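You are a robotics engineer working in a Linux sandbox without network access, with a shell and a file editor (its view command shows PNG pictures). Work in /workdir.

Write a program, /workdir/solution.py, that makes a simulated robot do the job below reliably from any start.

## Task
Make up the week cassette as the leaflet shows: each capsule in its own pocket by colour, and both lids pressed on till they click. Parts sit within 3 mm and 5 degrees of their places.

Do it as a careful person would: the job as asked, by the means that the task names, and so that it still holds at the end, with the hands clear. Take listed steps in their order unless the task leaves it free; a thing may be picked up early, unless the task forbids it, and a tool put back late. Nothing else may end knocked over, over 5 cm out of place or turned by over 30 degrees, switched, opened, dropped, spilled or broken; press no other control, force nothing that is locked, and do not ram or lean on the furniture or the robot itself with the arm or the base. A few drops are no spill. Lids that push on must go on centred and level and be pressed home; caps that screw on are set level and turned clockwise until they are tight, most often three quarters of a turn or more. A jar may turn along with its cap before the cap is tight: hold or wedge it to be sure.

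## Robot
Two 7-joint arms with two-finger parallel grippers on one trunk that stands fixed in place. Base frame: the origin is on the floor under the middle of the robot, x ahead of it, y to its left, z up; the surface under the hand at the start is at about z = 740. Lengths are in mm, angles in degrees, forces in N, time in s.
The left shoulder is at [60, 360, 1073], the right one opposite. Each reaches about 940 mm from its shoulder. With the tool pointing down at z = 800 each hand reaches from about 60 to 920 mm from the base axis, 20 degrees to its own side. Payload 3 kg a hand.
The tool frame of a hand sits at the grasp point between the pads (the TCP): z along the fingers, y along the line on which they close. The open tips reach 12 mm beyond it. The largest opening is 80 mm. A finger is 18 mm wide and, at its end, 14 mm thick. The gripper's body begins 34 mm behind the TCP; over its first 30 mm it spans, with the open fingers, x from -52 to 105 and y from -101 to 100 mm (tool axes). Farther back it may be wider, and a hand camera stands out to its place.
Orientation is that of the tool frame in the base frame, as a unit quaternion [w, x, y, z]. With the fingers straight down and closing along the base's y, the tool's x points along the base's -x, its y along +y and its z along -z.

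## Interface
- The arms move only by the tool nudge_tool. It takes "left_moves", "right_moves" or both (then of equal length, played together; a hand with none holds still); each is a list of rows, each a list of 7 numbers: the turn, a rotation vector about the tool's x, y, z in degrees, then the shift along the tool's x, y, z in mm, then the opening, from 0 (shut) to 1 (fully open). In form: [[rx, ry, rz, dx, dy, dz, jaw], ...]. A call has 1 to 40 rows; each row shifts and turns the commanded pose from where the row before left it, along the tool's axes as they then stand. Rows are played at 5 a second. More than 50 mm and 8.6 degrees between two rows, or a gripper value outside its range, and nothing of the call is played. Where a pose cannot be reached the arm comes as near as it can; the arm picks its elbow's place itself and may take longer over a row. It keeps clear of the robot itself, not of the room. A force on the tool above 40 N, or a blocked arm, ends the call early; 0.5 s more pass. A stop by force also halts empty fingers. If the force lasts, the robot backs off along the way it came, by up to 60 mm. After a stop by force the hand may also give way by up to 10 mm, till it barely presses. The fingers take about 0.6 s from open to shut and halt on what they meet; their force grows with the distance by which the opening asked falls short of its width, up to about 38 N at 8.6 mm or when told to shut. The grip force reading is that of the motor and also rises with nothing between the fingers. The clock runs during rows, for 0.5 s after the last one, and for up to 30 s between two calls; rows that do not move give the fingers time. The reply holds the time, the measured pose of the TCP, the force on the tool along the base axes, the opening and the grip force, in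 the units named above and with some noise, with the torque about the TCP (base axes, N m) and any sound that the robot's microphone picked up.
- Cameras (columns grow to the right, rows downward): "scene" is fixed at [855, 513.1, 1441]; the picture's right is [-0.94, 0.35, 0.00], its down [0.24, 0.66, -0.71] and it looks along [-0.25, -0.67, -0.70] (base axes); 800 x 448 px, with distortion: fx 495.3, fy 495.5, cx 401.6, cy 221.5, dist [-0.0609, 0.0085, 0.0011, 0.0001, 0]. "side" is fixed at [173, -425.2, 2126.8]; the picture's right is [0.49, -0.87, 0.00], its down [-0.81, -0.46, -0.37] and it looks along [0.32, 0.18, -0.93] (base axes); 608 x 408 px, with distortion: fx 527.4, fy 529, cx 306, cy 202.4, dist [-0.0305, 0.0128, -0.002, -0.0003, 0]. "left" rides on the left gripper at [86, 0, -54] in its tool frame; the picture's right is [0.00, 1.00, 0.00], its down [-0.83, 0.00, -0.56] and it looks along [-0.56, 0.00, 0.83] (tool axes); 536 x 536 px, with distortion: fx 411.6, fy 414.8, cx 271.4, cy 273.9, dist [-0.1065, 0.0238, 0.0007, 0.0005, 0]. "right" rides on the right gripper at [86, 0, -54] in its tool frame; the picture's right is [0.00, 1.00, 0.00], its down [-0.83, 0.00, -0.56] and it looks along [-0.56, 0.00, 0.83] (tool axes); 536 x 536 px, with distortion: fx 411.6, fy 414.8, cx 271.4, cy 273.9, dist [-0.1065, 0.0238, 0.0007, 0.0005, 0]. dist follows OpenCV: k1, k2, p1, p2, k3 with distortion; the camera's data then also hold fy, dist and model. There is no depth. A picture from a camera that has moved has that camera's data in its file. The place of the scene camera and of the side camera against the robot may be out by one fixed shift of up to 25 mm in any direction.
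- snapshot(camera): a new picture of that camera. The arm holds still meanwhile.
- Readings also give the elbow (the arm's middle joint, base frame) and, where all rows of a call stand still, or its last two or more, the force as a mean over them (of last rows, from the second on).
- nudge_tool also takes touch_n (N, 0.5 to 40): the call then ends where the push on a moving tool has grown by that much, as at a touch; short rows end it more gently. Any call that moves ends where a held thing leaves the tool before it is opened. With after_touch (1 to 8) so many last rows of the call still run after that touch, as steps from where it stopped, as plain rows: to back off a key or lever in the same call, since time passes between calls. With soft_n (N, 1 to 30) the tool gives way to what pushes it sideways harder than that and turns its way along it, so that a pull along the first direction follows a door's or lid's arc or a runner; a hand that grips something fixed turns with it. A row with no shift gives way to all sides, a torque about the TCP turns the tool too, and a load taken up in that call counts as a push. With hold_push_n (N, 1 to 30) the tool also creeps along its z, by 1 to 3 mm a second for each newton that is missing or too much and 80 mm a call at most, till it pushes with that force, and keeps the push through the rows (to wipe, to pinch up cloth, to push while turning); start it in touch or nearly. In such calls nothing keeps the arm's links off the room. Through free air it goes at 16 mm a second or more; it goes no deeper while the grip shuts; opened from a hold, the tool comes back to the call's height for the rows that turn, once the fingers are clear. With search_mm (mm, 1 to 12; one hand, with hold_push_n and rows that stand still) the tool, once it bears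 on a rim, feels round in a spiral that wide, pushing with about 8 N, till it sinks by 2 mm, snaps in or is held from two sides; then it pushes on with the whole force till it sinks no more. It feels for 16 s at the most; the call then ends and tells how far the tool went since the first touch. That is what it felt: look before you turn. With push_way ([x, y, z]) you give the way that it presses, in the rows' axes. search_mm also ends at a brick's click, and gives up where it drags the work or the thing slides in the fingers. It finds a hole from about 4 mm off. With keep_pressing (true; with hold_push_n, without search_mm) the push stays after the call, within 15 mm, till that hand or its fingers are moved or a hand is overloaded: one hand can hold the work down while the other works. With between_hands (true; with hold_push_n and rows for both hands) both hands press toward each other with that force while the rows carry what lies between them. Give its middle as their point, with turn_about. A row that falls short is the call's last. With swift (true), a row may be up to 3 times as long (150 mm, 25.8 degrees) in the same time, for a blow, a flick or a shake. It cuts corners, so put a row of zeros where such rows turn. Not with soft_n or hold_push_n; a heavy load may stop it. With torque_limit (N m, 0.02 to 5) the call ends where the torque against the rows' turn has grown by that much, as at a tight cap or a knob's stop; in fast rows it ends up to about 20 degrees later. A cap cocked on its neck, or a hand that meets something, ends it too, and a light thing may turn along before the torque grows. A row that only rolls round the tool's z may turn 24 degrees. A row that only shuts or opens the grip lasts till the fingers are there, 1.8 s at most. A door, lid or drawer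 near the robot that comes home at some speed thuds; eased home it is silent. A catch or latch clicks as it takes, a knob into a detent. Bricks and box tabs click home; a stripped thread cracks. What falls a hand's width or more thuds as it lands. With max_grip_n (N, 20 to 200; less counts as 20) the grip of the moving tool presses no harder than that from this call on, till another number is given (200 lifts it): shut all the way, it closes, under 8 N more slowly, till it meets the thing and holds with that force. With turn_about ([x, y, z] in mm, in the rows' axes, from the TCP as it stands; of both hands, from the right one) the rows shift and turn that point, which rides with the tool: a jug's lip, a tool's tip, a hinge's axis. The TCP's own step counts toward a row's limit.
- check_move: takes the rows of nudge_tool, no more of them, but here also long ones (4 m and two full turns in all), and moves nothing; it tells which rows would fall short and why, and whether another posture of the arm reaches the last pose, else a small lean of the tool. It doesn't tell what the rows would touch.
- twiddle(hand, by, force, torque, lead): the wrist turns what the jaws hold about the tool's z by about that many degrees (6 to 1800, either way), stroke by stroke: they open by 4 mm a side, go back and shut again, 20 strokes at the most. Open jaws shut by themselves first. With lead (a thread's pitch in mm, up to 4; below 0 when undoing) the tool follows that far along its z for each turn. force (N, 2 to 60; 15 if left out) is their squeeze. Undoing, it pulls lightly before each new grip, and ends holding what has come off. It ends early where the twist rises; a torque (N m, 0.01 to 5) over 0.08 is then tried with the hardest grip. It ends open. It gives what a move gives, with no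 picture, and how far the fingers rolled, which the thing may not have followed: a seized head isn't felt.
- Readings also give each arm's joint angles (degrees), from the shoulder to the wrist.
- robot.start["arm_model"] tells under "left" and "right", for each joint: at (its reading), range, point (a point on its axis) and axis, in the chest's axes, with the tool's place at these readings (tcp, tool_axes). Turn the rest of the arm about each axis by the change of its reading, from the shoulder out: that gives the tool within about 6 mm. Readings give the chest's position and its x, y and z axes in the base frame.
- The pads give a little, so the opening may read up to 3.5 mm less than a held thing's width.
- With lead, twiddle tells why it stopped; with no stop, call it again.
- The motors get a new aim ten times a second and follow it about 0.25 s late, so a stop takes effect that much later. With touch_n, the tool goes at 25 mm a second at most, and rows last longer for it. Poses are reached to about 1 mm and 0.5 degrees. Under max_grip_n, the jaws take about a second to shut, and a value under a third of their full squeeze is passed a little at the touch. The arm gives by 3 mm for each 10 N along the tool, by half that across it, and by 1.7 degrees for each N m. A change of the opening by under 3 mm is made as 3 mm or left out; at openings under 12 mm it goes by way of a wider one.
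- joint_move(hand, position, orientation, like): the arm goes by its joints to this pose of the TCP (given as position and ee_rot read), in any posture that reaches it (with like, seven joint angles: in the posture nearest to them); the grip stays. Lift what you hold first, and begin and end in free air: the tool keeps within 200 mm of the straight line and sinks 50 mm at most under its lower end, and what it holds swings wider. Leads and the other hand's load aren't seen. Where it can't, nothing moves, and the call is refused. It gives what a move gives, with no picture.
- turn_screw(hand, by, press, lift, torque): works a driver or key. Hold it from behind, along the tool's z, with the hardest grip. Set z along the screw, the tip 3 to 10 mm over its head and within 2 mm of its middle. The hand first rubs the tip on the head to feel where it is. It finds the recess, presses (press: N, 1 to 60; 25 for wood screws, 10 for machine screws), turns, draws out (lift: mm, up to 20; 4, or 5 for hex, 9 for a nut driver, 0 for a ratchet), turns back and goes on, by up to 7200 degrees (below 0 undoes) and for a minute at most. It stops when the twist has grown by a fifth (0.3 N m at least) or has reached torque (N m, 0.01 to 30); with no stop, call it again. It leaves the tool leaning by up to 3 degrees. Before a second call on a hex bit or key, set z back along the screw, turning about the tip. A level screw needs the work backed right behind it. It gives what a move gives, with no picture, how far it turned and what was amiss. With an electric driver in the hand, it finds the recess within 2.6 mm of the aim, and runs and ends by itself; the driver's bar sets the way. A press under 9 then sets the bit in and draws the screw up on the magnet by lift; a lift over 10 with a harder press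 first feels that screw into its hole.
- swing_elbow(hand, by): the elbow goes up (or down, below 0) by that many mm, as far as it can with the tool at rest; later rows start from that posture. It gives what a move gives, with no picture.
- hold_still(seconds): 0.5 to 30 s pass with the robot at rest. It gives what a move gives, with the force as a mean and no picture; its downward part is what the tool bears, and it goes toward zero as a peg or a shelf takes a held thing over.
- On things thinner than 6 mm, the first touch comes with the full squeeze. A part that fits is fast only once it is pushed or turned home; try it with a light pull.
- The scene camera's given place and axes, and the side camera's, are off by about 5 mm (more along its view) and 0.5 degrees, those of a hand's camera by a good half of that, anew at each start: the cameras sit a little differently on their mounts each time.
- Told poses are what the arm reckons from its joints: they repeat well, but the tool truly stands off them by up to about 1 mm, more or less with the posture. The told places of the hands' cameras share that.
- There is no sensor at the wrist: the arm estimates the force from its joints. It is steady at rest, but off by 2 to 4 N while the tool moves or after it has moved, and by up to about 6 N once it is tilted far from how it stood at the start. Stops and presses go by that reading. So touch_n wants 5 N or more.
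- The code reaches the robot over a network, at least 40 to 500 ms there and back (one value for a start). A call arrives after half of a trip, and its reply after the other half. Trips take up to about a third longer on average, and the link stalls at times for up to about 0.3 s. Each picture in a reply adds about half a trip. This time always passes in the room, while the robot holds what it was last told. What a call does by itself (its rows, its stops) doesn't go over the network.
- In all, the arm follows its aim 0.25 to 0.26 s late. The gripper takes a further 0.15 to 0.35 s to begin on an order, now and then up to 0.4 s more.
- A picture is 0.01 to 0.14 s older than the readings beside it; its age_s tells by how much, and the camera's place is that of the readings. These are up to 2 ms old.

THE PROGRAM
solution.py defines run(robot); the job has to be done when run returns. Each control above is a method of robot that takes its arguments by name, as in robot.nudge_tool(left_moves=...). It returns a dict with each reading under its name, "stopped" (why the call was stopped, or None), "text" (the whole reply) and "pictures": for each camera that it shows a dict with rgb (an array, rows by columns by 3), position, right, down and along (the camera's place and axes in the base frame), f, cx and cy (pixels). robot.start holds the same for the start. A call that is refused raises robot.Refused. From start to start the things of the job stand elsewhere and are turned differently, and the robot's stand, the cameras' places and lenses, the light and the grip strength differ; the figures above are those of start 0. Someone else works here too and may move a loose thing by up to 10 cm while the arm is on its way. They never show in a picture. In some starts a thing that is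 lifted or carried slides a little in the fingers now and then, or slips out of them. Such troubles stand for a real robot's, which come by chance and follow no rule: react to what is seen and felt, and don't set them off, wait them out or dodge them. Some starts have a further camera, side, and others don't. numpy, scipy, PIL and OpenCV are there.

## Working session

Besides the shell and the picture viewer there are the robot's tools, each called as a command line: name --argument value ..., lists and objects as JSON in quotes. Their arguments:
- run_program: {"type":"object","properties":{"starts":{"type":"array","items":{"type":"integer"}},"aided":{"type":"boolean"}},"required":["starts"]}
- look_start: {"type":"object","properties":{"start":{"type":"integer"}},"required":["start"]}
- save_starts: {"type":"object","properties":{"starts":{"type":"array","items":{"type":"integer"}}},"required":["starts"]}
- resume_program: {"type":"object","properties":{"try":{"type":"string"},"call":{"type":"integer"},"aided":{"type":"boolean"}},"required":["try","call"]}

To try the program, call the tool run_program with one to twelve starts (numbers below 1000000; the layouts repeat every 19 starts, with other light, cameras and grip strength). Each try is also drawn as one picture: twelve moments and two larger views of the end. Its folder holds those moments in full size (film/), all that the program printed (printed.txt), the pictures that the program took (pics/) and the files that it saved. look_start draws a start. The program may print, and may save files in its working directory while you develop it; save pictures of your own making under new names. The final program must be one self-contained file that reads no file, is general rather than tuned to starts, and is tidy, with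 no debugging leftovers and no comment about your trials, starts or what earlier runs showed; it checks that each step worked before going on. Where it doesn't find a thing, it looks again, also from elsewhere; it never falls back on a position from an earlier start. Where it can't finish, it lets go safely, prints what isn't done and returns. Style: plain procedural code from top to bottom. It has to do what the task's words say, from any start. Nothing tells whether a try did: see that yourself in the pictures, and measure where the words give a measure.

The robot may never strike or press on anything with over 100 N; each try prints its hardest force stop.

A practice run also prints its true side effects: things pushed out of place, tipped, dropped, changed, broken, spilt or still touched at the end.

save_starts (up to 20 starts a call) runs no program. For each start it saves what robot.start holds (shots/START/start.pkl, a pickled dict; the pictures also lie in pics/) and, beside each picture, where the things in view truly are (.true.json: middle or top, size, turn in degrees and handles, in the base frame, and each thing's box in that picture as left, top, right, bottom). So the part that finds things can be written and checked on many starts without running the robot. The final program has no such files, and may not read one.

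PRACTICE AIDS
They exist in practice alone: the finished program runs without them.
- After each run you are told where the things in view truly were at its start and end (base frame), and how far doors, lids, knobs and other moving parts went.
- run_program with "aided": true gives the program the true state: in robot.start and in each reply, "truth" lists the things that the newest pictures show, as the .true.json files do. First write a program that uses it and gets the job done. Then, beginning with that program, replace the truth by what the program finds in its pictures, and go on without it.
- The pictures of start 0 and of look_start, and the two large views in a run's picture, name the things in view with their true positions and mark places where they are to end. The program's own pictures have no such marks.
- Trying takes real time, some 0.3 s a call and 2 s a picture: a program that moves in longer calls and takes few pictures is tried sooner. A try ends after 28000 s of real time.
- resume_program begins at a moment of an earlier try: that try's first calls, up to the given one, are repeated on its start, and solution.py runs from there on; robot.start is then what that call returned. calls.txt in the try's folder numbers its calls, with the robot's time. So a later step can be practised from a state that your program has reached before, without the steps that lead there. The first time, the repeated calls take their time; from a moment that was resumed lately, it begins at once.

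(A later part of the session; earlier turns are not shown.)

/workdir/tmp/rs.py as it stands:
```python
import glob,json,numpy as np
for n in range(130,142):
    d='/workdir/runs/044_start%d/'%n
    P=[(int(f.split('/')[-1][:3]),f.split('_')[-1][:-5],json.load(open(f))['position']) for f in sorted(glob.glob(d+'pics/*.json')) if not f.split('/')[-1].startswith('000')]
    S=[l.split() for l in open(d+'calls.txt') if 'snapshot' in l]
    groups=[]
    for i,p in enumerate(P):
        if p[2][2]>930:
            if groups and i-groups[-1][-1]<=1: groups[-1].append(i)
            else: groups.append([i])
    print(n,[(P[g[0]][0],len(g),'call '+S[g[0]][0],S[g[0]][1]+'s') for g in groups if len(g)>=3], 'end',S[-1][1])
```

run_program --starts '[142,143,144,145,146,147,148,149,150,151,152,153]' --aided false

```text
start 142: the program ran to its end; ended at 1067 s after 613 calls; force stops 0; side effects: none; picture: runs/060_start142/film.png
truly, at the start (base frame, mm): week cassette middle [616.0, -265.0, 747.0], turned -92.0 degrees; morning strip middle [594.0, -558.0, 753.0], turned -92.0 degrees; moringa capsule middle [484.0, 97.0, 745.0], turned -78.0 degrees; beetroot capsule middle [695.0, 100.0, 749.0], turned 7.0 degrees; moringa capsule middle [558.0, 34.0, 749.0], turned 146.0 degrees; beetroot capsule middle [701.0, 63.0, 749.0], turned 164.0 degrees; moringa capsule middle [567.0, -44.0, 749.0], turned 172.0 degrees; calcium capsule middle [776.0, 122.0, 749.0], turned -160.0 degrees; calcium capsule middle [757.0, 28.0, 749.0], turned 121.0 degrees; evening strip middle [650.0, -569.0, 753.0], turned -89.0 degrees; black seed capsule middle [627.0, 217.0, 745.0], turned -2.0 degrees; calcium capsule middle [753.0, 193.0, 749.0], turned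 37.0 degrees; black seed capsule middle [670.0, 156.0, 749.0], turned 143.0 degrees; beetroot capsule middle [699.0, 199.0, 749.0], turned 166.0 degrees; black seed capsule middle [612.0, 41.0, 749.0], turned -168.0 degrees; moringa capsule middle [437.0, 127.0, 745.0], turned 151.0 degrees
truly, at the end (base frame, mm): week cassette middle [616.0, -268.0, 747.0], turned -92.0 degrees; morning strip middle [647.0, -264.0, 755.0], turned -92.0 degrees; moringa capsule middle [648.0, -202.0, 758.0], turned 178.0 degrees; beetroot capsule middle [646.0, -268.0, 758.0], turned -2.0 degrees; moringa capsule middle [647.0, -290.0, 758.0], turned -2.0 degrees; beetroot capsule middle [648.0, -224.0, 758.0], turned -2.0 degrees; moringa capsule middle [583.0, -310.0, 758.0], turned 177.0 degrees; calcium capsule middle [644.0, -334.0, 758.0], turned -3.0 degrees; calcium capsule middle [645.0, -312.0, 758.0], turned 178.0 degrees; evening strip middle [586.0, -263.0, 755.0], turned -92.0 degrees; black seed capsule middle [583.0, -333.0, 758.0], turned 178.0 degrees; calcium capsule middle [588.0, -224.0, 758.0], turned -2.0 degrees; black seed capsule middle [586.0, -290.0, 758.0], turned -2.0 degrees; beetroot capsule middle [586.0, -266.0, 758.0], turned -3.0 degrees; black seed capsule middle [588.0, -201.0, 758.0], turned 178.0 degrees; moringa capsule middle [647.0, -246.0, 758.0], turned -2.0 degrees
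The cassette is made up and both lids have clicked.

start 143: the program ran to its end; ended at 818 s after 471 calls; force stops 0; side effects: none; picture: runs/060_start143/film.png
truly, at the start (base frame, mm): week cassette middle [608.0, -145.0, 747.0], turned 179.0 degrees; morning strip middle [574.0, -487.0, 753.0], turned -84.0 degrees; moringa capsule middle [582.0, 179.0, 749.0], turned -1.0 degrees; beetroot capsule middle [702.0, 177.0, 749.0], turned 6.0 degrees; moringa capsule middle [563.0, 146.0, 749.0], turned 148.0 degrees; beetroot capsule middle [699.0, 117.0, 749.0], turned -119.0 degrees; moringa capsule middle [580.0, 35.0, 750.0], turned 111.0 degrees; calcium capsule middle [744.0, 183.0, 749.0], turned -138.0 degrees; calcium capsule middle [771.0, 115.0, 749.0], turned 95.0 degrees; evening strip middle [639.0, -455.0, 753.0], turned -86.0 degrees; black seed capsule middle [661.0, 244.0, 749.0], turned -34.0 degrees; calcium capsule middle [738.0, 270.0, 749.0], turned -67.0 degrees; black seed capsule middle [642.0, 178.0, 749.0], turned -8.0 degrees; beetroot capsule middle [703.0, 227.0, 749.0], turned -8.0 degrees; black seed capsule middle [633.0, 144.0, 749.0], turned 33.0 degrees; moringa capsule middle [460.0, 216.0, 745.0], turned 173.0 degrees
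truly, at the end (base frame, mm): week cassette middle [611.0, -145.0, 747.0], turned 179.0 degrees; morning strip middle [615.0, -175.0, 755.0], turned 179.0 degrees; moringa capsule middle [589.0, -174.0, 758.0], turned -91.0 degrees; beetroot capsule middle [612.0, -115.0, 758.0], turned -93.0 degrees; moringa capsule middle [678.0, -177.0, 758.0], turned 89.0 degrees; beetroot capsule middle [611.0, -174.0, 758.0], turned -84.0 degrees; moringa capsule middle [566.0, -113.0, 758.0], turned 89.0 degrees; calcium capsule middle [567.0, -173.0, 758.0], turned -91.0 degrees; calcium capsule middle [544.0, -173.0, 758.0], turned 83.0 degrees; evening strip middle [615.0, -114.0, 755.0], turned 179.0 degrees; black seed capsule middle [634.0, -113.0, 758.0], turned -89.0 degrees; calcium capsule middle [654.0, -116.0, 758.0], turned -90.0 degrees; black seed capsule middle [589.0, -114.0, 758.0], turned -94.0 degrees; beetroot capsule middle [654.0, -177.0, 758.0], turned -92.0 degrees; black seed capsule middle [544.0, -114.0, 758.0], turned 89.0 degrees; moringa capsule middle [634.0, -175.0, 758.0], turned 89.0 degrees
The cassette is made up and both lids have clicked.

start 144: the program ran to its end; ended at 1003 s after 505 calls; force stops 0; side effects: none; picture: runs/060_start144/film.png
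truly, at the start (base frame, mm): week cassette middle [694.0, -201.0, 747.0], turned -102.0 degrees; morning strip middle [624.0, -483.0, 753.0], turned -91.0 degrees; moringa capsule middle [620.0, 97.0, 749.0], turned 85.0 degrees; beetroot capsule middle [764.0, 80.0, 749.0], turned -145.0 degrees; moringa capsule middle [567.0, 34.0, 745.0], turned 100.0 degrees; beetroot capsule middle [751.0, 40.0, 749.0], turned 8.0 degrees; moringa capsule middle [651.0, 7.0, 749.0], turned -99.0 degrees; calcium capsule middle [801.0, 103.0, 749.0], turned -124.0 degrees; calcium capsule middle [810.0, 57.0, 749.0], turned 70.0 degrees; evening strip middle [681.0, -463.0, 753.0], turned -92.0 degrees; black seed capsule middle [690.0, 139.0, 749.0], turned -6.0 degrees; calcium capsule middle [810.0, 141.0, 749.0], turned 1.0 degrees; black seed capsule middle [671.0, 88.0, 749.0], turned 6.0 degrees; beetroot capsule middle [743.0, 184.0, 749.0], turned -54.0 degrees; black seed capsule middle [710.0, 30.0, 749.0], turned 5.0 degrees; moringa capsule middle [600.0, 168.0, 749.0], turned -131.0 degrees
truly, at the end (base frame, mm): week cassette middle [695.0, -203.0, 747.0], turned -103.0 degrees; morning strip middle [724.0, -206.0, 755.0], turned -103.0 degrees; moringa capsule middle [737.0, -144.0, 758.0], turned -12.0 degrees; beetroot capsule middle [722.0, -211.0, 758.0], turned 167.0 degrees; moringa capsule middle [656.0, -238.0, 758.0], turned 167.0 degrees; beetroot capsule middle [732.0, -168.0, 758.0], turned -13.0 degrees; moringa capsule middle [729.0, -189.0, 758.0], turned 167.0 degrees; calcium capsule middle [714.0, -252.0, 758.0], turned 167.0 degrees; calcium capsule middle [674.0, -152.0, 758.0], turned -13.0 degrees; evening strip middle [666.0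, -192.0, 755.0], turned -103.0 degrees; black seed capsule middle [650.0, -260.0, 758.0], turned -13.0 degrees; calcium capsule middle [708.0, -274.0, 758.0], turned 166.0 degrees; black seed capsule middle [659.0, -217.0, 758.0], turned -16.0 degrees; beetroot capsule middle [664.0, -197.0, 758.0], turned -13.0 degrees; black seed capsule middle [670.0, -174.0, 758.0], turned -13.0 degrees; moringa capsule middle [717.0, -232.0, 758.0], turned 167.0 degrees
The cassette is made up and both lids have clicked.

start 145: the program ran to its end; ended at 1143 s after 573 calls; force stops 0; side effects: none; picture: runs/060_start145/film.png
truly, at the start (base frame, mm): week cassette middle [621.0, -258.0, 747.0], turned 14.0 degrees; morning strip middle [568.0, -590.0, 753.0], turned -85.0 degrees; moringa capsule middle [589.0, 35.0, 749.0], turned -91.0 degrees; beetroot capsule middle [695.0, 50.0, 749.0], turned 7.0 degrees; moringa capsule middle [430.0, -50.0, 745.0], turned 39.0 degrees; beetroot capsule middle [701.0, -29.0, 749.0], turned 100.0 degrees; moringa capsule middle [481.0, -76.0, 745.0], turned -134.0 degrees; calcium capsule middle [766.0, 65.0, 749.0], turned 129.0 degrees; calcium capsule middle [766.0, -27.0, 749.0], turned 167.0 degrees; evening strip middle [636.0, -584.0, 753.0], turned -85.0 degrees; black seed capsule middle [668.0, 140.0, 749.0], turned -55.0 degrees; calcium capsule middle [725.0, 141.0, 749.0], turned -105.0 degrees; black seed capsule middle [617.0, 48.0, 749.0], turned 92.0 degrees; beetroot capsule middle [695.0, 100.0, 749.0], turned -7.0 degrees; black seed capsule middle [641.0, 12.0, 749.0], turned -167.0 degrees; moringa capsule middle [552.0, 95.0, 749.0], turned -38.0 degrees
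truly, at the end (base frame, mm): week cassette middle [623.0, -257.0, 747.0], turned 13.0 degrees; morning strip middle [612.0, -228.0, 755.0], turned 13.0 degrees; moringa capsule middle [673.0, -275.0, 758.0], turned -77.0 degrees; beetroot capsule middle [616.0, -228.0, 758.0], turned 102.0 degrees; moringa capsule middle [595.0, -234.0, 758.0], turned 104.0 degrees; beetroot capsule middle [572.0, -238.0, 758.0], turned 103.0 degrees; moringa capsule middle [552.0, -242.0, 758.0], turned -76.0 degrees; calcium capsule middle [679.0, -212.0, 758.0], turned 103.0 degrees; calcium capsule middle [659.0, -217.0, 758.0], turned -78.0 degrees; evening strip middle [626.0, -286.0, 755.0], turned 13.0 degrees; black seed capsule middle [694.0, -270.0, 758.0], turned -75.0 degrees; calcium capsule middle [587.0, -294.0, 758.0], turned -77.0 degrees; black seed capsule middle [653.0, -281.0, 758.0], turned 103.0 degrees; beetroot capsule middle [631.0, -285.0, 758.0], turned 104.0 degrees; black seed capsule middle [609.0, -289.0, 758.0], turned -77.0 degrees; moringa capsule middle [637.0, -222.0, 758.0], turned -77.0 degrees
The cassette is made up and both lids have clicked.

start 146: the program ran to its end; ended at 843 s after 468 calls; force stops 0; side effects: none; picture: runs/060_start146/film.png
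truly, at the start (base frame, mm): week cassette middle [608.0, -149.0, 747.0], turned -30.0 degrees; morning strip middle [548.0, -434.0, 753.0], turned -95.0 degrees; beetroot capsule middle [695.0, 150.0, 749.0], turned 7.0 degrees; moringa capsule middle [575.0, 100.0, 749.0], turned 0.0 degrees; beetroot capsule middle [715.0, 69.0, 749.0], turned -138.0 degrees; moringa capsule middle [579.0, 8.0, 749.0], turned 164.0 degrees; calcium capsule middle [755.0, 150.0, 749.0], turned -7.0 degrees; calcium capsule middle [766.0, 29.0, 749.0], turned -90.0 degrees; evening strip middle [616.0, -440.0, 753.0], turned -95.0 degrees; black seed capsule middle [611.0, 234.0, 749.0], turned 34.0 degrees; calcium capsule middle [755.0, 200.0, 749.0], turned 0.0 degrees; black seed capsule middle [635.0, 150.0, 749.0], turned -7.0 degrees; beetroot capsule middle [669.0, 185.0, 749.0], turned -28.0 degrees; black seed capsule middle [614.0, 112.0, 749.0], turned -175.0 degrees; moringa capsule middle [506.0, 214.0, 745.0], turned 125.0 degrees; black seed capsule middle [650.0, 7.0, 749.0], turned -52.0 degrees
truly, at the end (base frame, mm): week cassette middle [610.0, -147.0, 747.0], turned -29.0 degrees; morning strip middle [622.0, -120.0, 755.0], turned -29.0 degrees; moringa capsule middle [567.0, -91.0, 758.0], turned -120.0 degrees; beetroot capsule middle [596.0, -174.0, 758.0], turned -120.0 degrees; moringa capsule middle [606.0, -111.0, 758.0], turned -119.0 degrees; beetroot capsule middle [626.0, -122.0, 758.0], turned -118.0 degrees; moringa capsule middle [635.0, -194.0, 758.0], turned 61.0 degrees; calcium capsule middle [665.0, -144.0, 758.0], turned -119.0 degrees; calcium capsule middle [557.0, -153.0, 758.0], turned -120.0 degrees; evening strip middle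 [592.0, -171.0, 755.0], turned -29.0 degrees; black seed capsule middle [654.0, -204.0, 758.0], turned 60.0 degrees; calcium capsule middle [683.0, -155.0, 758.0], turned -119.0 degrees; black seed capsule middle [539.0, -141.0, 758.0], turned -120.0 degrees; beetroot capsule middle [587.0, -100.0, 758.0], turned -120.0 degrees; black seed capsule middle [576.0, -163.0, 758.0], turned 60.0 degrees; moringa capsule middle [644.0, -131.0, 758.0], turned 61.0 degrees
The cassette is made up and both lids have clicked.

start 147: the program ran to its end; ended at 1172 s after 696 calls; force stops 0; side effects: none; picture: runs/060_start147/film.png
truly, at the start (base frame, mm): week cassette middle [753.0, -87.0, 747.0], turned 148.0 degrees; morning strip middle [457.0, -398.0, 749.0], turned -69.0 degrees; moringa capsule middle [531.0, 186.0, 745.0], turned -78.0 degrees; beetroot capsule middle [745.0, 200.0, 749.0], turned 7.0 degrees; moringa capsule middle [494.0, 78.0, 745.0], turned -130.0 degrees; beetroot capsule middle [783.0, 116.0, 749.0], turned -143.0 degrees; moringa capsule middle [625.0, 100.0, 749.0], turned 0.0 degrees; calcium capsule middle [825.0, 214.0, 749.0], turned 91.0 degrees; calcium capsule middle [805.0, 150.0, 749.0], turned 7.0 degrees; evening strip middle [689.0, -384.0, 753.0], turned -93.0 degrees; black seed capsule middle [690.0, 230.0, 749.0], turned -6.0 degrees; calcium capsule middle [805.0, 250.0, 749.0], turned 0.0 degrees; black seed capsule middle [685.0, 200.0, 749.0], turned -7.0 degrees; beetroot capsule middle [763.0, 289.0, 749.0], turned -23.0 degrees; black seed capsule middle [665.0, 167.0, 749.0], turned 98.0 degrees; moringa capsule middle [536.0, 252.0, 745.0], turned -117.0 degrees
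truly, at the end (base frame, mm): week cassette middle [754.0, -87.0, 747.0], turned 148.0 degrees; morning strip middle [742.0, -114.0, 755.0], turned 148.0 degrees; moringa capsule middle [795.0, -147.0, 758.0], turned -122.0 degrees; beetroot capsule middle [777.0, -134.0, 758.0], turned -122.0 degrees; moringa capsule middle [758.0, -123.0, 758.0], turned -122.0 degrees; beetroot capsule middle [739.0, -111.0, 758.0], turned -124.0 degrees; moringa capsule middle [720.0, -100.0, 758.0], turned 59.0 degrees; calcium capsule middle [808.0, -85.0, 758.0], turned 58.0 degrees; calcium capsule middle [682.0, -76.0, 758.0], turned -122.0 degrees; evening strip middle [774.0, -63.0, 755.0], turned 148.0 degrees; black seed capsule middle [715.0, -28.0, 758.0], turned -122.0 degrees; calcium capsule middle [702.0, -88.0, 758.0], turned -124.0 degrees; black seed capsule middle [752.0, -50.0, 758.0], turned -122.0 degrees; beetroot capsule middle [770.0, -62.0, 758.0], turned -122.0 degrees; black seed capsule middle [788.0, -73.0, 758.0], turned 59.0 degrees; moringa capsule middle [732.0, -39.0, 758.0], turned -125.0 degrees
The cassette is made up and both lids have clicked.

start 148: the program ran to its end; ended at 1001 s after 608 calls; force stops 0; side effects: none; picture: runs/060_start148/film.png
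truly, at the start (base frame, mm): week cassette middle [695.0, -74.0, 747.0], turned -34.0 degrees; morning strip middle [598.0, -330.0, 753.0], turned -97.0 degrees; moringa capsule middle [607.0, 222.0, 749.0], turned -126.0 degrees; beetroot capsule middle [760.0, 219.0, 749.0], turned 6.0 degrees; moringa capsule middle [604.0, 137.0, 749.0], turned -30.0 degrees; beetroot capsule middle [759.0, 169.0, 749.0], turned 6.0 degrees; moringa capsule middle [551.0, 101.0, 745.0], turned 127.0 degrees; calcium capsule middle [820.0, 218.0, 749.0], turned -8.0 degrees; calcium capsule middle [811.0, 141.0, 749.0], turned -100.0 degrees; evening strip middle [666.0, -339.0, 753.0], turned -97.0 degrees; black seed capsule middle [701.0, 270.0, 749.0], turned -8.0 degrees; calcium capsule middle [831.0, 257.0, 749.0], turned 36.0 degrees; black seed capsule middle [700.0, 220.0, 749.0], turned -8.0 degrees; beetroot capsule middle [754.0, 246.0, 749.0], turned -168.0 degrees; black seed capsule middle [699.0, 170.0, 749.0], turned -8.0 degrees; moringa capsule middle [553.0, 235.0, 745.0], turned -63.0 degrees
truly, at the end (base frame, mm): week cassette middle [696.0, -74.0, 747.0], turned -34.0 degrees; morning strip middle [709.0, -48.0, 755.0], turned -34.0 degrees; moringa capsule middle [715.0, -125.0, 758.0], turned -125.0 degrees; beetroot capsule middle [712.0, -50.0, 758.0], turned -125.0 degrees; moringa capsule middle [731.0, -64.0, 758.0], turned -124.0 degrees; beetroot capsule middle [677.0, -25.0, 758.0], turned -124.0 degrees; moringa capsule middle [659.0, -12.0, 758.0], turned 54.0 degrees; calcium capsule middle [748.0, -74.0, 758.0], turned -124.0 degrees; calcium capsule middle [642.0, -75.0, 758.0], turned -125.0 degrees; evening strip middle [675.0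, -97.0, 755.0], turned -34.0 degrees; black seed capsule middle [623.0, -63.0, 758.0], turned -125.0 degrees; calcium capsule middle [766.0, -88.0, 758.0], turned -124.0 degrees; black seed capsule middle [661.0, -86.0, 758.0], turned -126.0 degrees; beetroot capsule middle [678.0, -100.0, 758.0], turned 55.0 degrees; black seed capsule middle [698.0, -112.0, 758.0], turned -123.0 degrees; moringa capsule middle [694.0, -38.0, 758.0], turned -125.0 degrees
The cassette is made up and both lids have clicked.

start 149: the program ran to its end; ended at 929 s after 527 calls; force stops 0; side effects: none; picture: runs/060_start149/film.png
truly, at the start (base frame, mm): week cassette middle [643.0, -121.0, 747.0], turned 83.0 degrees; morning strip middle [438.0, -298.0, 749.0], turned 115.0 degrees; moringa capsule middle [552.0, 220.0, 749.0], turned 80.0 degrees; beetroot capsule middle [690.0, 182.0, 749.0], turned -74.0 degrees; moringa capsule middle [470.0, 65.0, 745.0], turned 30.0 degrees; beetroot capsule middle [712.0, 129.0, 749.0], turned -33.0 degrees; moringa capsule middle [509.0, 65.0, 745.0], turned 91.0 degrees; calcium capsule middle [766.0, 191.0, 749.0], turned -9.0 degrees; calcium capsule middle [766.0, 108.0, 749.0], turned 68.0 degrees; evening strip middle [631.0, -371.0, 753.0], turned -90.0 degrees; black seed capsule middle [648.0, 245.0, 749.0], turned -9.0 degrees; calcium capsule middle [759.0, 258.0, 749.0], turned 154.0 degrees; black seed capsule middle [646.0, 195.0, 749.0], turned -9.0 degrees; beetroot capsule middle [687.0, 232.0, 749.0], turned -22.0 degrees; black seed capsule middle [644.0, 145.0, 749.0], turned -9.0 degrees; moringa capsule middle [466.0, 166.0, 745.0], turned -49.0 degrees
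truly, at the end (base frame, mm): week cassette middle [643.0, -121.0, 747.0], turned 83.0 degrees; morning strip middle [612.0, -122.0, 755.0], turned 83.0 degrees; moringa capsule middle [616.0, -95.0, 758.0], turned 173.0 degrees; beetroot capsule middle [607.0, -161.0, 758.0], turned -5.0 degrees; moringa capsule middle [609.0, -139.0, 758.0], turned 173.0 degrees; beetroot capsule middle [613.0, -118.0, 758.0], turned -7.0 degrees; moringa capsule middle [681.0, -81.0, 758.0], turned 174.0 degrees; calcium capsule middle [620.0, -51.0, 758.0], turned -7.0 degrees; calcium capsule middle [667.0, -168.0, 758.0], turned -7.0 degrees; evening strip middle [673.0, -129.0, 755.0], turned 83.0 degrees; black seed capsule middle [670.0, -147.0, 758.0], turned -10.0 degrees; calcium capsule middle [618.0, -73.0, 758.0], turned 175.0 degrees; black seed capsule middle [676.0, -104.0, 758.0], turned -8.0 degrees; beetroot capsule middle [672.0, -124.0, 758.0], turned -10.0 degrees; black seed capsule middle [680.0, -59.0, 758.0], turned -8.0 degrees; moringa capsule middle [605.0, -182.0, 758.0], turned 173.0 degrees
The cassette is made up and both lids have clicked.

start 150: the program ran to its end; ended at 1324 s after 715 calls; force stops 0; side effects: none; picture: runs/060_start150/film.png
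truly, at the start (base frame, mm): week cassette middle [708.0, -140.0, 747.0], turned -179.0 degrees; morning strip middle [510.0, -499.0, 749.0], turned 101.0 degrees; moringa capsule middle [603.0, 177.0, 749.0], turned 97.0 degrees; beetroot capsule middle [742.0, 165.0, 749.0], turned 4.0 degrees; moringa capsule middle [476.0, 78.0, 745.0], turned -145.0 degrees; beetroot capsule middle [739.0, 134.0, 749.0], turned 9.0 degrees; moringa capsule middle [595.0, 48.0, 749.0], turned -55.0 degrees; calcium capsule middle [802.0, 162.0, 749.0], turned -10.0 degrees; calcium capsule middle [799.0, 112.0, 749.0], turned 4.0 degrees; evening strip middle [692.0, -415.0, 753.0], turned -93.0 degrees; black seed capsule middle [665.0, 260.0, 749.0], turned 18.0 degrees; calcium capsule middle [804.0, 212.0, 749.0], turned -3.0 degrees; black seed capsule middle [682.0, 167.0, 749.0], turned -10.0 degrees; beetroot capsule middle [722.0, 235.0, 749.0], turned -58.0 degrees; black seed capsule middle [679.0, 117.0, 749.0], turned -10.0 degrees; moringa capsule middle [565.0, 268.0, 746.0], turned -145.0 degrees
truly, at the end (base frame, mm): week cassette middle [710.0, -140.0, 747.0], turned -178.0 degrees; morning strip middle [715.0, -171.0, 755.0], turned -178.0 degrees; moringa capsule middle [777.0, -170.0, 758.0], turned 91.0 degrees; beetroot capsule middle [711.0, -171.0, 758.0], turned -88.0 degrees; moringa capsule middle [734.0, -169.0, 758.0], turned -88.0 degrees; beetroot capsule middle [708.0, -112.0, 758.0], turned -88.0 degrees; moringa capsule middle [689.0, -170.0, 758.0], turned -87.0 degrees; calcium capsule middle [645.0, -174.0, 758.0], turned -88.0 degrees; calcium capsule middle [753.0, -111.0, 758.0], turned -88.0 degrees; evening strip middle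 [712.0, -111.0, 755.0], turned -178.0 degrees; black seed capsule middle [643.0, -114.0, 758.0], turned -86.0 degrees; calcium capsule middle [666.0, -172.0, 758.0], turned -88.0 degrees; black seed capsule middle [686.0, -112.0, 758.0], turned -87.0 degrees; beetroot capsule middle [756.0, -169.0, 758.0], turned -88.0 degrees; black seed capsule middle [730.0, -111.0, 758.0], turned -88.0 degrees; moringa capsule middle [665.0, -112.0, 758.0], turned 92.0 degrees
The cassette is made up and both lids have clicked.

start 151: the program ran to its end; ended at 822 s after 485 calls; force stops 0; side effects: none; picture: runs/060_start151/film.png
truly, at the start (base frame, mm): week cassette middle [652.0, -243.0, 747.0], turned 148.0 degrees; morning strip middle [488.0, -477.0, 749.0], turned 94.0 degrees; moringa capsule middle [520.0, 116.0, 745.0], turned 81.0 degrees; beetroot capsule middle [750.0, 76.0, 749.0], turned 78.0 degrees; moringa capsule middle [625.0, 50.0, 749.0], turned 0.0 degrees; beetroot capsule middle [756.0, 26.0, 749.0], turned -158.0 degrees; moringa capsule middle [537.0, 7.0, 745.0], turned -146.0 degrees; calcium capsule middle [805.0, 100.0, 749.0], turned -7.0 degrees; calcium capsule middle [812.0, 19.0, 749.0], turned -55.0 degrees; evening strip middle [681.0, -508.0, 753.0], turned -89.0 degrees; black seed capsule middle [685.0, 150.0, 749.0], turned -7.0 degrees; calcium capsule middle [822.0, 159.0, 749.0], turned -176.0 degrees; black seed capsule middle [685.0, 100.0, 749.0], turned -7.0 degrees; beetroot capsule middle [722.0, 156.0, 749.0], turned -76.0 degrees; black seed capsule middle [667.0, 31.0, 749.0], turned -165.0 degrees; moringa capsule middle [652.0, 133.0, 749.0], turned 99.0 degrees
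truly, at the end (base frame, mm): week cassette middle [653.0, -244.0, 747.0], turned 148.0 degrees; morning strip middle [641.0, -272.0, 755.0], turned 148.0 degrees; moringa capsule middle [694.0, -304.0, 758.0], turned 58.0 degrees; beetroot capsule middle [668.0, -218.0, 758.0], turned 57.0 degrees; moringa capsule middle [619.0, -256.0, 758.0], turned 59.0 degrees; beetroot capsule middle [675.0, -291.0, 758.0], turned -122.0 degrees; moringa capsule middle [657.0, -280.0, 758.0], turned -122.0 degrees; calcium capsule middle [582.0, -235.0, 758.0], turned -122.0 degrees; calcium capsule middle [705.0, -242.0, 758.0], turned -122.0 degrees; evening strip middle [672.0, -221.0, 755.0], turned 148.0 degrees; black seed capsule middle [614.0, -184.0, 758.0], turned -122.0 degrees; calcium capsule middle [601.0, -246.0, 758.0], turned 57.0 degrees; black seed capsule middle [649.0, -207.0, 758.0], turned 58.0 degrees; beetroot capsule middle [637.0, -270.0, 758.0], turned -122.0 degrees; black seed capsule middle [724.0, -254.0, 758.0], turned -122.0 degrees; moringa capsule middle [632.0, -195.0, 758.0], turned 57.0 degrees
The cassette is made up and both lids have clicked.

start 152: the program ran to its end; ended at 891 s after 522 calls; force stops 0; side effects: none; picture: runs/060_start152/film.png
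truly, at the start (base frame, mm): week cassette middle [664.0, -187.0, 747.0], turned -128.0 degrees; morning strip middle [565.0, -492.0, 753.0], turned -83.0 degrees; moringa capsule middle [553.0, 101.0, 749.0], turned 134.0 degrees; beetroot capsule middle [709.0, 103.0, 749.0], turned 7.0 degrees; moringa capsule middle [426.0, -61.0, 745.0], turned 52.0 degrees; beetroot capsule middle [709.0, 37.0, 749.0], turned 118.0 degrees; moringa capsule middle [516.0, -32.0, 745.0], turned -88.0 degrees; calcium capsule middle [769.0, 102.0, 749.0], turned -7.0 degrees; calcium capsule middle [762.0, 9.0, 749.0], turned 123.0 degrees; evening strip middle [633.0, -484.0, 753.0], turned -83.0 degrees; black seed capsule middle [628.0, 186.0, 749.0], turned 77.0 degrees; calcium capsule middle [746.0, 199.0, 749.0], turned 0.0 degrees; black seed capsule middle [649.0, 103.0, 749.0], turned -7.0 degrees; beetroot capsule middle [710.0, 153.0, 749.0], turned -7.0 degrees; black seed capsule middle [652.0, 35.0, 749.0], turned 5.0 degrees; moringa capsule middle [584.0, 173.0, 749.0], turned 109.0 degrees
truly, at the end (base frame, mm): week cassette middle [663.0, -189.0, 747.0], turned -127.0 degrees; morning strip middle [689.0, -204.0, 755.0], turned -127.0 degrees; moringa capsule middle [675.0, -225.0, 758.0], turned 142.0 degrees; beetroot capsule middle [686.0, -206.0, 758.0], turned 143.0 degrees; moringa capsule middle [701.0, -190.0, 758.0], turned 144.0 degrees; beetroot capsule middle [713.0, -173.0, 758.0], turned 143.0 degrees; moringa capsule middle [614.0, -206.0, 758.0], turned -38.0 degrees; calcium capsule middle [647.0, -261.0, 758.0], turned -37.0 degrees; calcium capsule middle [662.0, -242.0, 758.0], turned 143.0 degrees; evening strip middle [643.0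, -167.0, 755.0], turned -127.0 degrees; black seed capsule middle [628.0, -188.0, 758.0], turned 144.0 degrees; calcium capsule middle [667.0, -137.0, 758.0], turned -38.0 degrees; black seed capsule middle [601.0, -223.0, 758.0], turned -36.0 degrees; beetroot capsule middle [641.0, -171.0, 758.0], turned -35.0 degrees; black seed capsule middle [653.0, -154.0, 758.0], turned 143.0 degrees; moringa capsule middle [726.0, -154.0, 758.0], turned 143.0 degrees
The cassette is made up and both lids have clicked.

start 153: the program ran to its end; ended at 860 s after 529 calls; force stops 0; side effects: none; picture: runs/060_start153/film.png
truly, at the start (base frame, mm): week cassette middle [618.0, -96.0, 747.0], turned 158.0 degrees; morning strip middle [423.0, -302.0, 749.0], turned -106.0 degrees; moringa capsule middle [578.0, 199.0, 749.0], turned 128.0 degrees; beetroot capsule middle [700.0, 222.0, 749.0], turned 10.0 degrees; moringa capsule middle [576.0, 145.0, 749.0], turned 6.0 degrees; beetroot capsule middle [702.0, 172.0, 749.0], turned 10.0 degrees; moringa capsule middle [480.0, 160.0, 745.0], turned 169.0 degrees; calcium capsule middle [760.0, 225.0, 749.0], turned -4.0 degrees; calcium capsule middle [768.0, 153.0, 749.0], turned 46.0 degrees; evening strip middle [640.0, -367.0, 753.0], turned -88.0 degrees; black seed capsule middle [638.0, 269.0, 749.0], turned -4.0 degrees; calcium capsule middle [722.0, 312.0, 749.0], turned 172.0 degrees; black seed capsule middle [652.0, 221.0, 749.0], turned 113.0 degrees; beetroot capsule middle [698.0, 272.0, 749.0], turned -4.0 degrees; black seed capsule middle [642.0, 170.0, 749.0], turned -4.0 degrees; moringa capsule middle [402.0, 120.0, 745.0], turned -68.0 degrees
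truly, at the end (base frame, mm): week cassette middle [621.0, -97.0, 747.0], turned 158.0 degrees; morning strip middle [614.0, -126.0, 755.0], turned 158.0 degrees; moringa capsule middle [631.0, -135.0, 758.0], turned 68.0 degrees; beetroot capsule middle [610.0, -126.0, 758.0], turned -112.0 degrees; moringa capsule middle [591.0, -52.0, 758.0], turned -111.0 degrees; beetroot capsule middle [634.0, -69.0, 758.0], turned -112.0 degrees; moringa capsule middle [590.0, -115.0, 758.0], turned 68.0 degrees; calcium capsule middle [568.0, -109.0, 758.0], turned -112.0 degrees; calcium capsule middle [548.0, -100.0, 758.0], turned -112.0 degrees; evening strip middle [636.0, -70.0, 755.0], turned 158.0 degrees; black seed capsule middle [653.0, -76.0, 758.0], turned -115.0 degrees; calcium capsule middle [675.0, -85.0, 758.0], turned 68.0 degrees; black seed capsule middle [693.0, -93.0, 758.0], turned 68.0 degrees; beetroot capsule middle [651.0, -140.0, 758.0], turned -112.0 degrees; black seed capsule middle [613.0, -59.0, 758.0], turned -112.0 degrees; moringa capsule middle [671.0, -150.0, 758.0], turned -112.0 degrees
The cassette is made up and both lids have clicked.
```

```bash
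cd /workdir; cat > tmp/end060.txt <<'E'
142 616 -268 -92 647 -264 -92 586 -263 -92 648 -202 178 646 -268 -2 647 -290 -2 648 -224 -2 583 -310 177 644 -334 -3 645 -312 178 583 -333 178 588 -224 -2 586 -290 -2 586 -266 -3 588 -201 178 647 -246 -2
143 611 -145 179 615 -175 179 615 -114 179 589 -174 -91 612 -115 -93 678 -177 89 611 -174 -84 566 -113 89 567 -173 -91 544 -173 83 634 -113 -89 654 -116 -90 589 -114 -94 654 -177 -92 544 -114 89 634 -175 89
144 695 -203 -103 724 -206 -103 666 -192 -103 737 -144 -12 722 -211 167 656 -238 167 732 -168 -13 729 -189 167 714 -252 167 674 -152 -13 650 -260 -13 708 -274 166 659 -217 -16 664 -197 -13 670 -174 -13 717 -232 167
145 623 -257 13 612 -228 13 626 -286 13 673 -275 -77 616 -228 102 595 -234 104 572 -238 103 552 -242 -76 679 -212 103 659 -217 -78 694 -270 -75 587 -294 -77 653 -281 103 631 -285 104 609 -289 -77 637 -222 -77
146 610 -147 -29 622 -120 -29 592 -171 -29 567 -91 -120 596 -174 -120 606 -111 -119 626 -122 -118 635 -194 61 665 -144 -119 557 -153 -120 654 -204 60 683 -155 -119 539 -141 -120 587 -100 -120 576 -163 60 644 -131 61
147 754 -87 148 742 -114 148 774 -63 148 795 -147 -122 777 -134 -122 758 -123 -122 739 -111 -124 720 -100 59 808 -85 58 682 -76 -122 715 -28 -122 702 -88 -124 752 -50 -122 770 -62 -122 788 -73 59 732 -39 -125
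148 696 -74 -34 709 -48 -34 675 -97 -34 715 -125 -125 712 -50 -125 731 -64 -124 677 -25 -124 659 -12 54 748 -74 -124 642 -75 -125 623 -63 -125 766 -88 -124 661 -86 -126 678 -100 55 698 -112 -123 694 -38 -125
149 643 -121 83 612 -122 83 673 -129 83 616 -95 173 607 -161 -5 609 -139 173 613 -118 -7 681 -81 174 620 -51 -7 667 -168 -7 670 -147 -10 618 -73 175 676 -104 -8 672 -124 -10 680 -59 -8 605 -182 173
150 710 -140 -178 715 -171 -178 712 -111 -178 777 -170 91 711 -171 -88 734 -169 -88 708 -112 -88 689 -170 -87 645 -174 -88 753 -111 -88 643 -114 -86 666 -172 -88 686 -112 -87 756 -169 -88 730 -111 -88 665 -112 92
151 653 -244 148 641 -272 148 672 -221 148 694 -304 58 668 -218 57 619 -256 59 675 -291 -122 657 -280 -122 582 -235 -122 705 -242 -122 614 -184 -122 601 -246 57 649 -207 58 637 -270 -122 724 -254 -122 632 -195 57
152 663 -189 -127 689 -204 -127 643 -167 -127 675 -225 142 686 -206 143 701 -190 144 713 -173 143 614 -206 -38 647 -261 -37 662 -242 143 628 -188 144 667 -137 -38 601 -223 -36 641 -171 -35 653 -154 143 726 -154 143
153 621 -97 158 614 -126 158 636 -70 158 631 -135 68 610 -126 -112 591 -52 -111 634 -69 -112 590 -115 68 568 -109 -112 548 -100 -112 653 -76 -115 675 -85 68 693 -93 68 651 -140 -112 613 -59 -112 671 -150 -112
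E
python3 tmp/jd.py < tmp/end060.txt; sed -i 's/range(130,142)/range(142,154)/; s/044_start/060_start/' tmp/rs.py; python3 tmp/rs.py
```

```text
142 strips 1.4 mm 0 deg | capsules worst 2.1 (to strip 1.6) mm, 1 deg max |dx| 1.1 |dy| 1.7 wrong [] pockets 13
143 strips 1.2 mm 0 deg | capsules worst 2.4 (to strip 1.7) mm, 7 deg max |dx| 1.6 |dy| 2.4 wrong [] pockets 13
144 strips 1.1 mm 0 deg | capsules worst 2.6 (to strip 1.8) mm, 3 deg max |dx| 1.7 |dy| 2.3 wrong [] pockets 13
145 strips 1.1 mm 0 deg | capsules worst 2.3 (to strip 2.0) mm, 2 deg max |dx| 1.8 |dy| 2.0 wrong [] pockets 13
146 strips 1.5 mm 0 deg | capsules worst 2.7 (to strip 1.8) mm, 1 deg max |dx| 2.6 |dy| 1.9 wrong [] pockets 13
147 strips 1.0 mm 0 deg | capsules worst 2.4 (to strip 2.1) mm, 3 deg max |dx| 1.7 |dy| 2.3 wrong [] pockets 13
148 strips 1.2 mm 0 deg | capsules worst 2.6 (to strip 1.9) mm, 2 deg max |dx| 1.4 |dy| 2.5 wrong [] pockets 13
149 strips 1.0 mm 0 deg | capsules worst 2.9 (to strip 2.2) mm, 3 deg max |dx| 1.1 |dy| 2.8 wrong [] pockets 13
150 strips 1.5 mm 0 deg | capsules worst 2.5 (to strip 1.9) mm, 2 deg max |dx| 1.1 |dy| 2.5 wrong [] pockets 13
151 strips 0.7 mm 0 deg | capsules worst 1.9 (to strip 2.2) mm, 1 deg max |dx| 1.1 |dy| 1.8 wrong [] pockets 13
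152 strips 1.7 mm 0 deg | capsules worst 2.3 (to strip 1.9) mm, 2 deg max |dx| 1.7 |dy| 1.9 wrong [] pockets 13
153 strips 0.7 mm 0 deg | capsules worst 2.3 (to strip 2.3) mm, 3 deg max |dx| 1.6 |dy| 2.2 wrong [] pockets 13
142 [(5, 11, 'call 4', '5.3s'), (406, 9, 'call 362', '641.2s')] end 1027.3
143 [(5, 11, 'call 4', '5.7s')] end 741.1
144 [(5, 11, 'call 4', '6.3s')] end 954.5
145 [(5, 11, 'call 4', '5.9s'), (109, 9, 'call 87', '187.8s'), (170, 9, 'call 141', '305.6s')] end 1113.4
146 [(5, 11, 'call 4', '6.0s')] end 809.7
147 [(5, 29, 'call 4', '5.4s'), (345, 9, 'call 310', '567.5s'), (389, 9, 'call 352', '640.1s')] end 1132.5
148 [(5, 11, 'call 4', '5.7s'), (63, 9, 'call 51', '101.8s'), (510, 9, 'call 465', '788.3s')] end 961.1
149 [(5, 11, 'call 4', '6.0s')] end 899.0
150 [(5, 20, 'call 4', '5.9s'), (235, 9, 'call 204', '413.9s'), (581, 9, 'call 534', '1007.6s'), (621, 9, 'call 573', '1086.4s')] end 1285.8
151 [(4, 11, 'call 4', '5.0s')] end 781.1
152 [(5, 11, 'call 4', '5.2s')] end 857.2
153 [(5, 11, 'call 4', '5.9s')] end 823.5
```

```bash
cd /workdir; awk '{d=$2-p; p=$2; if (NR>372) printf "%s:%.1f%s ", $1,d,($4=="snapshot"?"S":"")}' runs/060_start143/calls.txt; echo; for r in 057_start131 058_start118 059_start53; do grep "^X" runs/$r/log.txt | grep -E "down \[[^]]*[2-9]" | cut -c1-80; done; cat > solution.py <<'E'
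def run(robot):
    s = robot.start
    print(s.get("stopped"), s["right_position"], s["right_force"], s["right_width"])
E
```

```text
373:1.5 374:1.7 375:0.3S 376:2.3 377:0.3S 378:1.4 379:1.6 380:0.2S 381:2.3 382:0.3S 383:2.3 384:5.1 385:3.3 386:0.2S 387:1.9 388:0.2S 389:2.3 390:1.2 391:1.1 392:1.1 393:2.6 394:2.4 395:1.5 396:0.4S 397:5.8 398:0.3S 399:1.5 400:0.2S 401:2.2 402:1.1 403:1.1 404:1.2 405:1.1 406:1.1 407:5.6 408:1.5 409:1.5 410:1.6 411:1.5 412:1.5 413:1.5 414:1.5 415:1.5 416:1.5 417:6.0 418:1.7 419:1.7 420:3.5 421:0.2S 422:1.9 423:0.2S 424:2.8 425:1.1 426:2.6 427:2.1 428:1.5 429:0.3S 430:6.4 431:0.2S 432:1.7 433:0.2S 434:2.2 435:1.1 436:1.1 437:4.4 438:3.9 439:1.1 440:1.1 441:1.2 442:1.1 443:1.2 444:4.4 445:3.9 446:1.1 447:1.2 448:1.1 449:1.1 450:1.1 451:4.7 452:3.9 453:1.1 454:1.2 455:1.1 456:1.1 457:4.5 458:1.5 459:1.5 460:1.6 461:1.5 462:1.5 463:1.5 464:1.5 465:1.5 466:5.5 467:1.6 468:1.7 469:1.1 470:1.5 471:3.5 
X B [1.9 0.4] 2.5 [-2.8, 0.4, 3.6] down [2] up [] 13
X A [-0.5  0.8] 2.2 [-0.4, 0.1, 0.5] down [3] up [] 13
X B [1.9 0.4] 1.7 [-1.6, 0.5, 4.3] down [2] up [] 13
X B [ 2.  -0.4] 0.2 [-0.3, -2.7, 2.9] down [2, 2, 2, 5] up [] 13
X C [-0.6 -0.6] -0.5 [1.1, -0.4, 4.4] down [4, 4] up [] 13
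X B [ 0.5 -0.1] -0.4 [-0.6, -1.6, 5.1] down [2, 4] up [] 13
X A [-0.2 -0.2] -0.6 [0.1, -2.2, 3.0] down [4, 4] up [] 13
X A [0.1 0.1] -1.1 [0.2, -1.6, 8.1] down [2, 3] up [] 13
```

```bash
cd /workdir; cp tmp/final_v14.py solution.py; cmp solution.py runs/060_start153/solution.py && echo same; wc -l solution.py; ls runs | tail -30; cat tmp/ends.py; cat tmp/rs.py; cat tmp/end060.txt | head -60
```

```text
same
1868 solution.py
044_start141
045_start134
045_start135
045_start138
046_start134
047_start134
048_start134
049_start134
050_start134
051_start134
052_start134
053_start134
054_start134
055_start134
056_start131
057_start131
058_start118
059_start53
060_start142
060_start143
060_start144
060_start145
060_start146
060_start147
060_start148
060_start149
060_start150
060_start151
060_start152
060_start153
import glob,json,cv2,numpy as np
ends={int(l.split()[0]):list(map(float,l.split()[1:4])) for l in open('tmp/end044.txt')}
tiles=[]
for n,(x,y,yaw) in ends.items():
    d='runs/044_start%d/'%n; f=sorted(glob.glob(d+'film/*.png'))[-1]; im=cv2.imread(f)
    c=json.load(open(d+'pics/000_scene.json')); R=np.array([c['right'],c['down'],c['along']]); s=im.shape[1]/cv2.imread(d+'pics/000_scene.png').shape[1]
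    cx,cy={130:(55,10),131:(112,55),132:(5,-90),133:(-72,-30),134:(-8,-80),135:(-52,55),136:(-55,5),137:(40,45),138:(35,42),139:(-8,-78),140:(-2,-55),141:(-12,-75)}[n]
    u,v=np.meshgrid(np.linspace(-125,125,400),np.linspace(85,-85,272)); u=u+cx; v=v+cy; a=np.radians(yaw)
    P=np.stack([x+u*np.cos(a)-v*np.sin(a),y+u*np.sin(a)+v*np.cos(a),u*0+764],-1)
    q=(P-c['position'])@R.T; px,py=q[...,0]/q[...,2],q[...,1]/q[...,2]; r2=px**2+py**2; k=1+c['dist'][0]*r2+c['dist'][1]*r2**2
    t=cv2.remap(im,(s*(c['f']*px*k+c['cx'])).astype('f4'),(s*(c['fy']*py*k+c['cy'])).astype('f4'),cv2.INTER_CUBIC)
    cv2.putText(t,str(n),(4,18),0,.6,(0,255,255),2); tiles.append(t)
cv2.imwrite('tmp/o.png',np.vstack([np.hstack(tiles[i:i+3]) for i in range(0,12,3)]))
import glob,json,numpy as np
for n in range(142,154):
    d='/workdir/runs/060_start%d/'%n
    P=[(int(f.split('/')[-1][:3]),f.split('_')[-1][:-5],json.load(open(f))['position']) for f in sorted(glob.glob(d+'pics/*.json')) if not f.split('/')[-1].startswith('000')]
    S=[l.split() for l in open(d+'calls.txt') if 'snapshot' in l]
    groups=[]
    for i,p in enumerate(P):
        if p[2][2]>930:
            if groups and i-groups[-1][-1]<=1: groups[-1].append(i)
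            else: groups.append([i])
    print(n,[(P[g[0]][0],len(g),'call '+S[g[0]][0],S[g[0]][1]+'s') for g in groups if len(g)>=3], 'end',S[-1][1])
142 616 -268 -92 647 -264 -92 586 -263 -92 648 -202 178 646 -268 -2 647 -290 -2 648 -224 -2 583 -310 177 644 -334 -3 645 -312 178 583 -333 178 588 -224 -2 586 -290 -2 586 -266 -3 588 -201 178 647 -246 -2
143 611 -145 179 615 -175 179 615 -114 179 589 -174 -91 612 -115 -93 678 -177 89 611 -174 -84 566 -113 89 567 -173 -91 544 -173 83 634 -113 -89 654 -116 -90 589 -114 -94 654 -177 -92 544 -114 89 634 -175 89
144 695 -203 -103 724 -206 -103 666 -192 -103 737 -144 -12 722 -211 167 656 -238 167 732 -168 -13 729 -189 167 714 -252 167 674 -152 -13 650 -260 -13 708 -274 166 659 -217 -16 664 -197 -13 670 -174 -13 717 -232 167
145 623 -257 13 612 -228 13 626 -286 13 673 -275 -77 616 -228 102 595 -234 104 572 -238 103 552 -242 -76 679 -212 103 659 -217 -78 694 -270 -75 587 -294 -77 653 -281 103 631 -285 104 609 -289 -77 637 -222 -77
146 610 -147 -29 622 -120 -29 592 -171 -29 567 -91 -120 596 -174 -120 606 -111 -119 626 -122 -118 635 -194 61 665 -144 -119 557 -153 -120 654 -204 60 683 -155 -119 539 -141 -120 587 -100 -120 576 -163 60 644 -131 61
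147 754 -87 148 742 -114 148 774 -63 148 795 -147 -122 777 -134 -122 758 -123 -122 739 -111 -124 720 -100 59 808 -85 58 682 -76 -122 715 -28 -122 702 -88 -124 752 -50 -122 770 -62 -122 788 -73 59 732 -39 -125
148 696 -74 -34 709 -48 -34 675 -97 -34 715 -125 -125 712 -50 -125 731 -64 -124 677 -25 -124 659 -12 54 748 -74 -124 642 -75 -125 623 -63 -125 766 -88 -124 661 -86 -126 678 -100 55 698 -112 -123 694 -38 -125
149 643 -121 83 612 -122 83 673 -129 83 616 -95 173 607 -161 -5 609 -139 173 613 -118 -7 681 -81 174 620 -51 -7 667 -168 -7 670 -147 -10 618 -73 175 676 -104 -8 672 -124 -10 680 -59 -8 605 -182 173
150 710 -140 -178 715 -171 -178 712 -111 -178 777 -170 91 711 -171 -88 734 -169 -88 708 -112 -88 689 -170 -87 645 -174 -88 753 -111 -88 643 -114 -86 666 -172 -88 686 -112 -87 756 -169 -88 730 -111 -88 665 -112 92
151 653 -244 148 641 -272 148 672 -221 148 694 -304 58 668 -218 57 619 -256 59 675 -291 -122 657 -280 -122 582 -235 -122 705 -242 -122 614 -184 -122 601 -246 57 649 -207 58 637 -270 -122 724 -254 -122 632 -195 57
152 663 -189 -127 689 -204 -127 643 -167 -127 675 -225 142 686 -206 143 701 -190 144 713 -173 143 614 -206 -38 647 -261 -37 662 -242 143 628 -188 144 667 -137 -38 601 -223 -36 641 -171 -35 653 -154 143 726 -154 143
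153 621 -97 158 614 -126 158 636 -70 158 631 -135 68 610 -126 -112 591 -52 -111 634 -69 -112 590 -115 68 568 -109 -112 548 -100 -112 653 -76 -115 675 -85 68 693 -93 68 651 -140 -112 613 -59 -112 671 -150 -112
```

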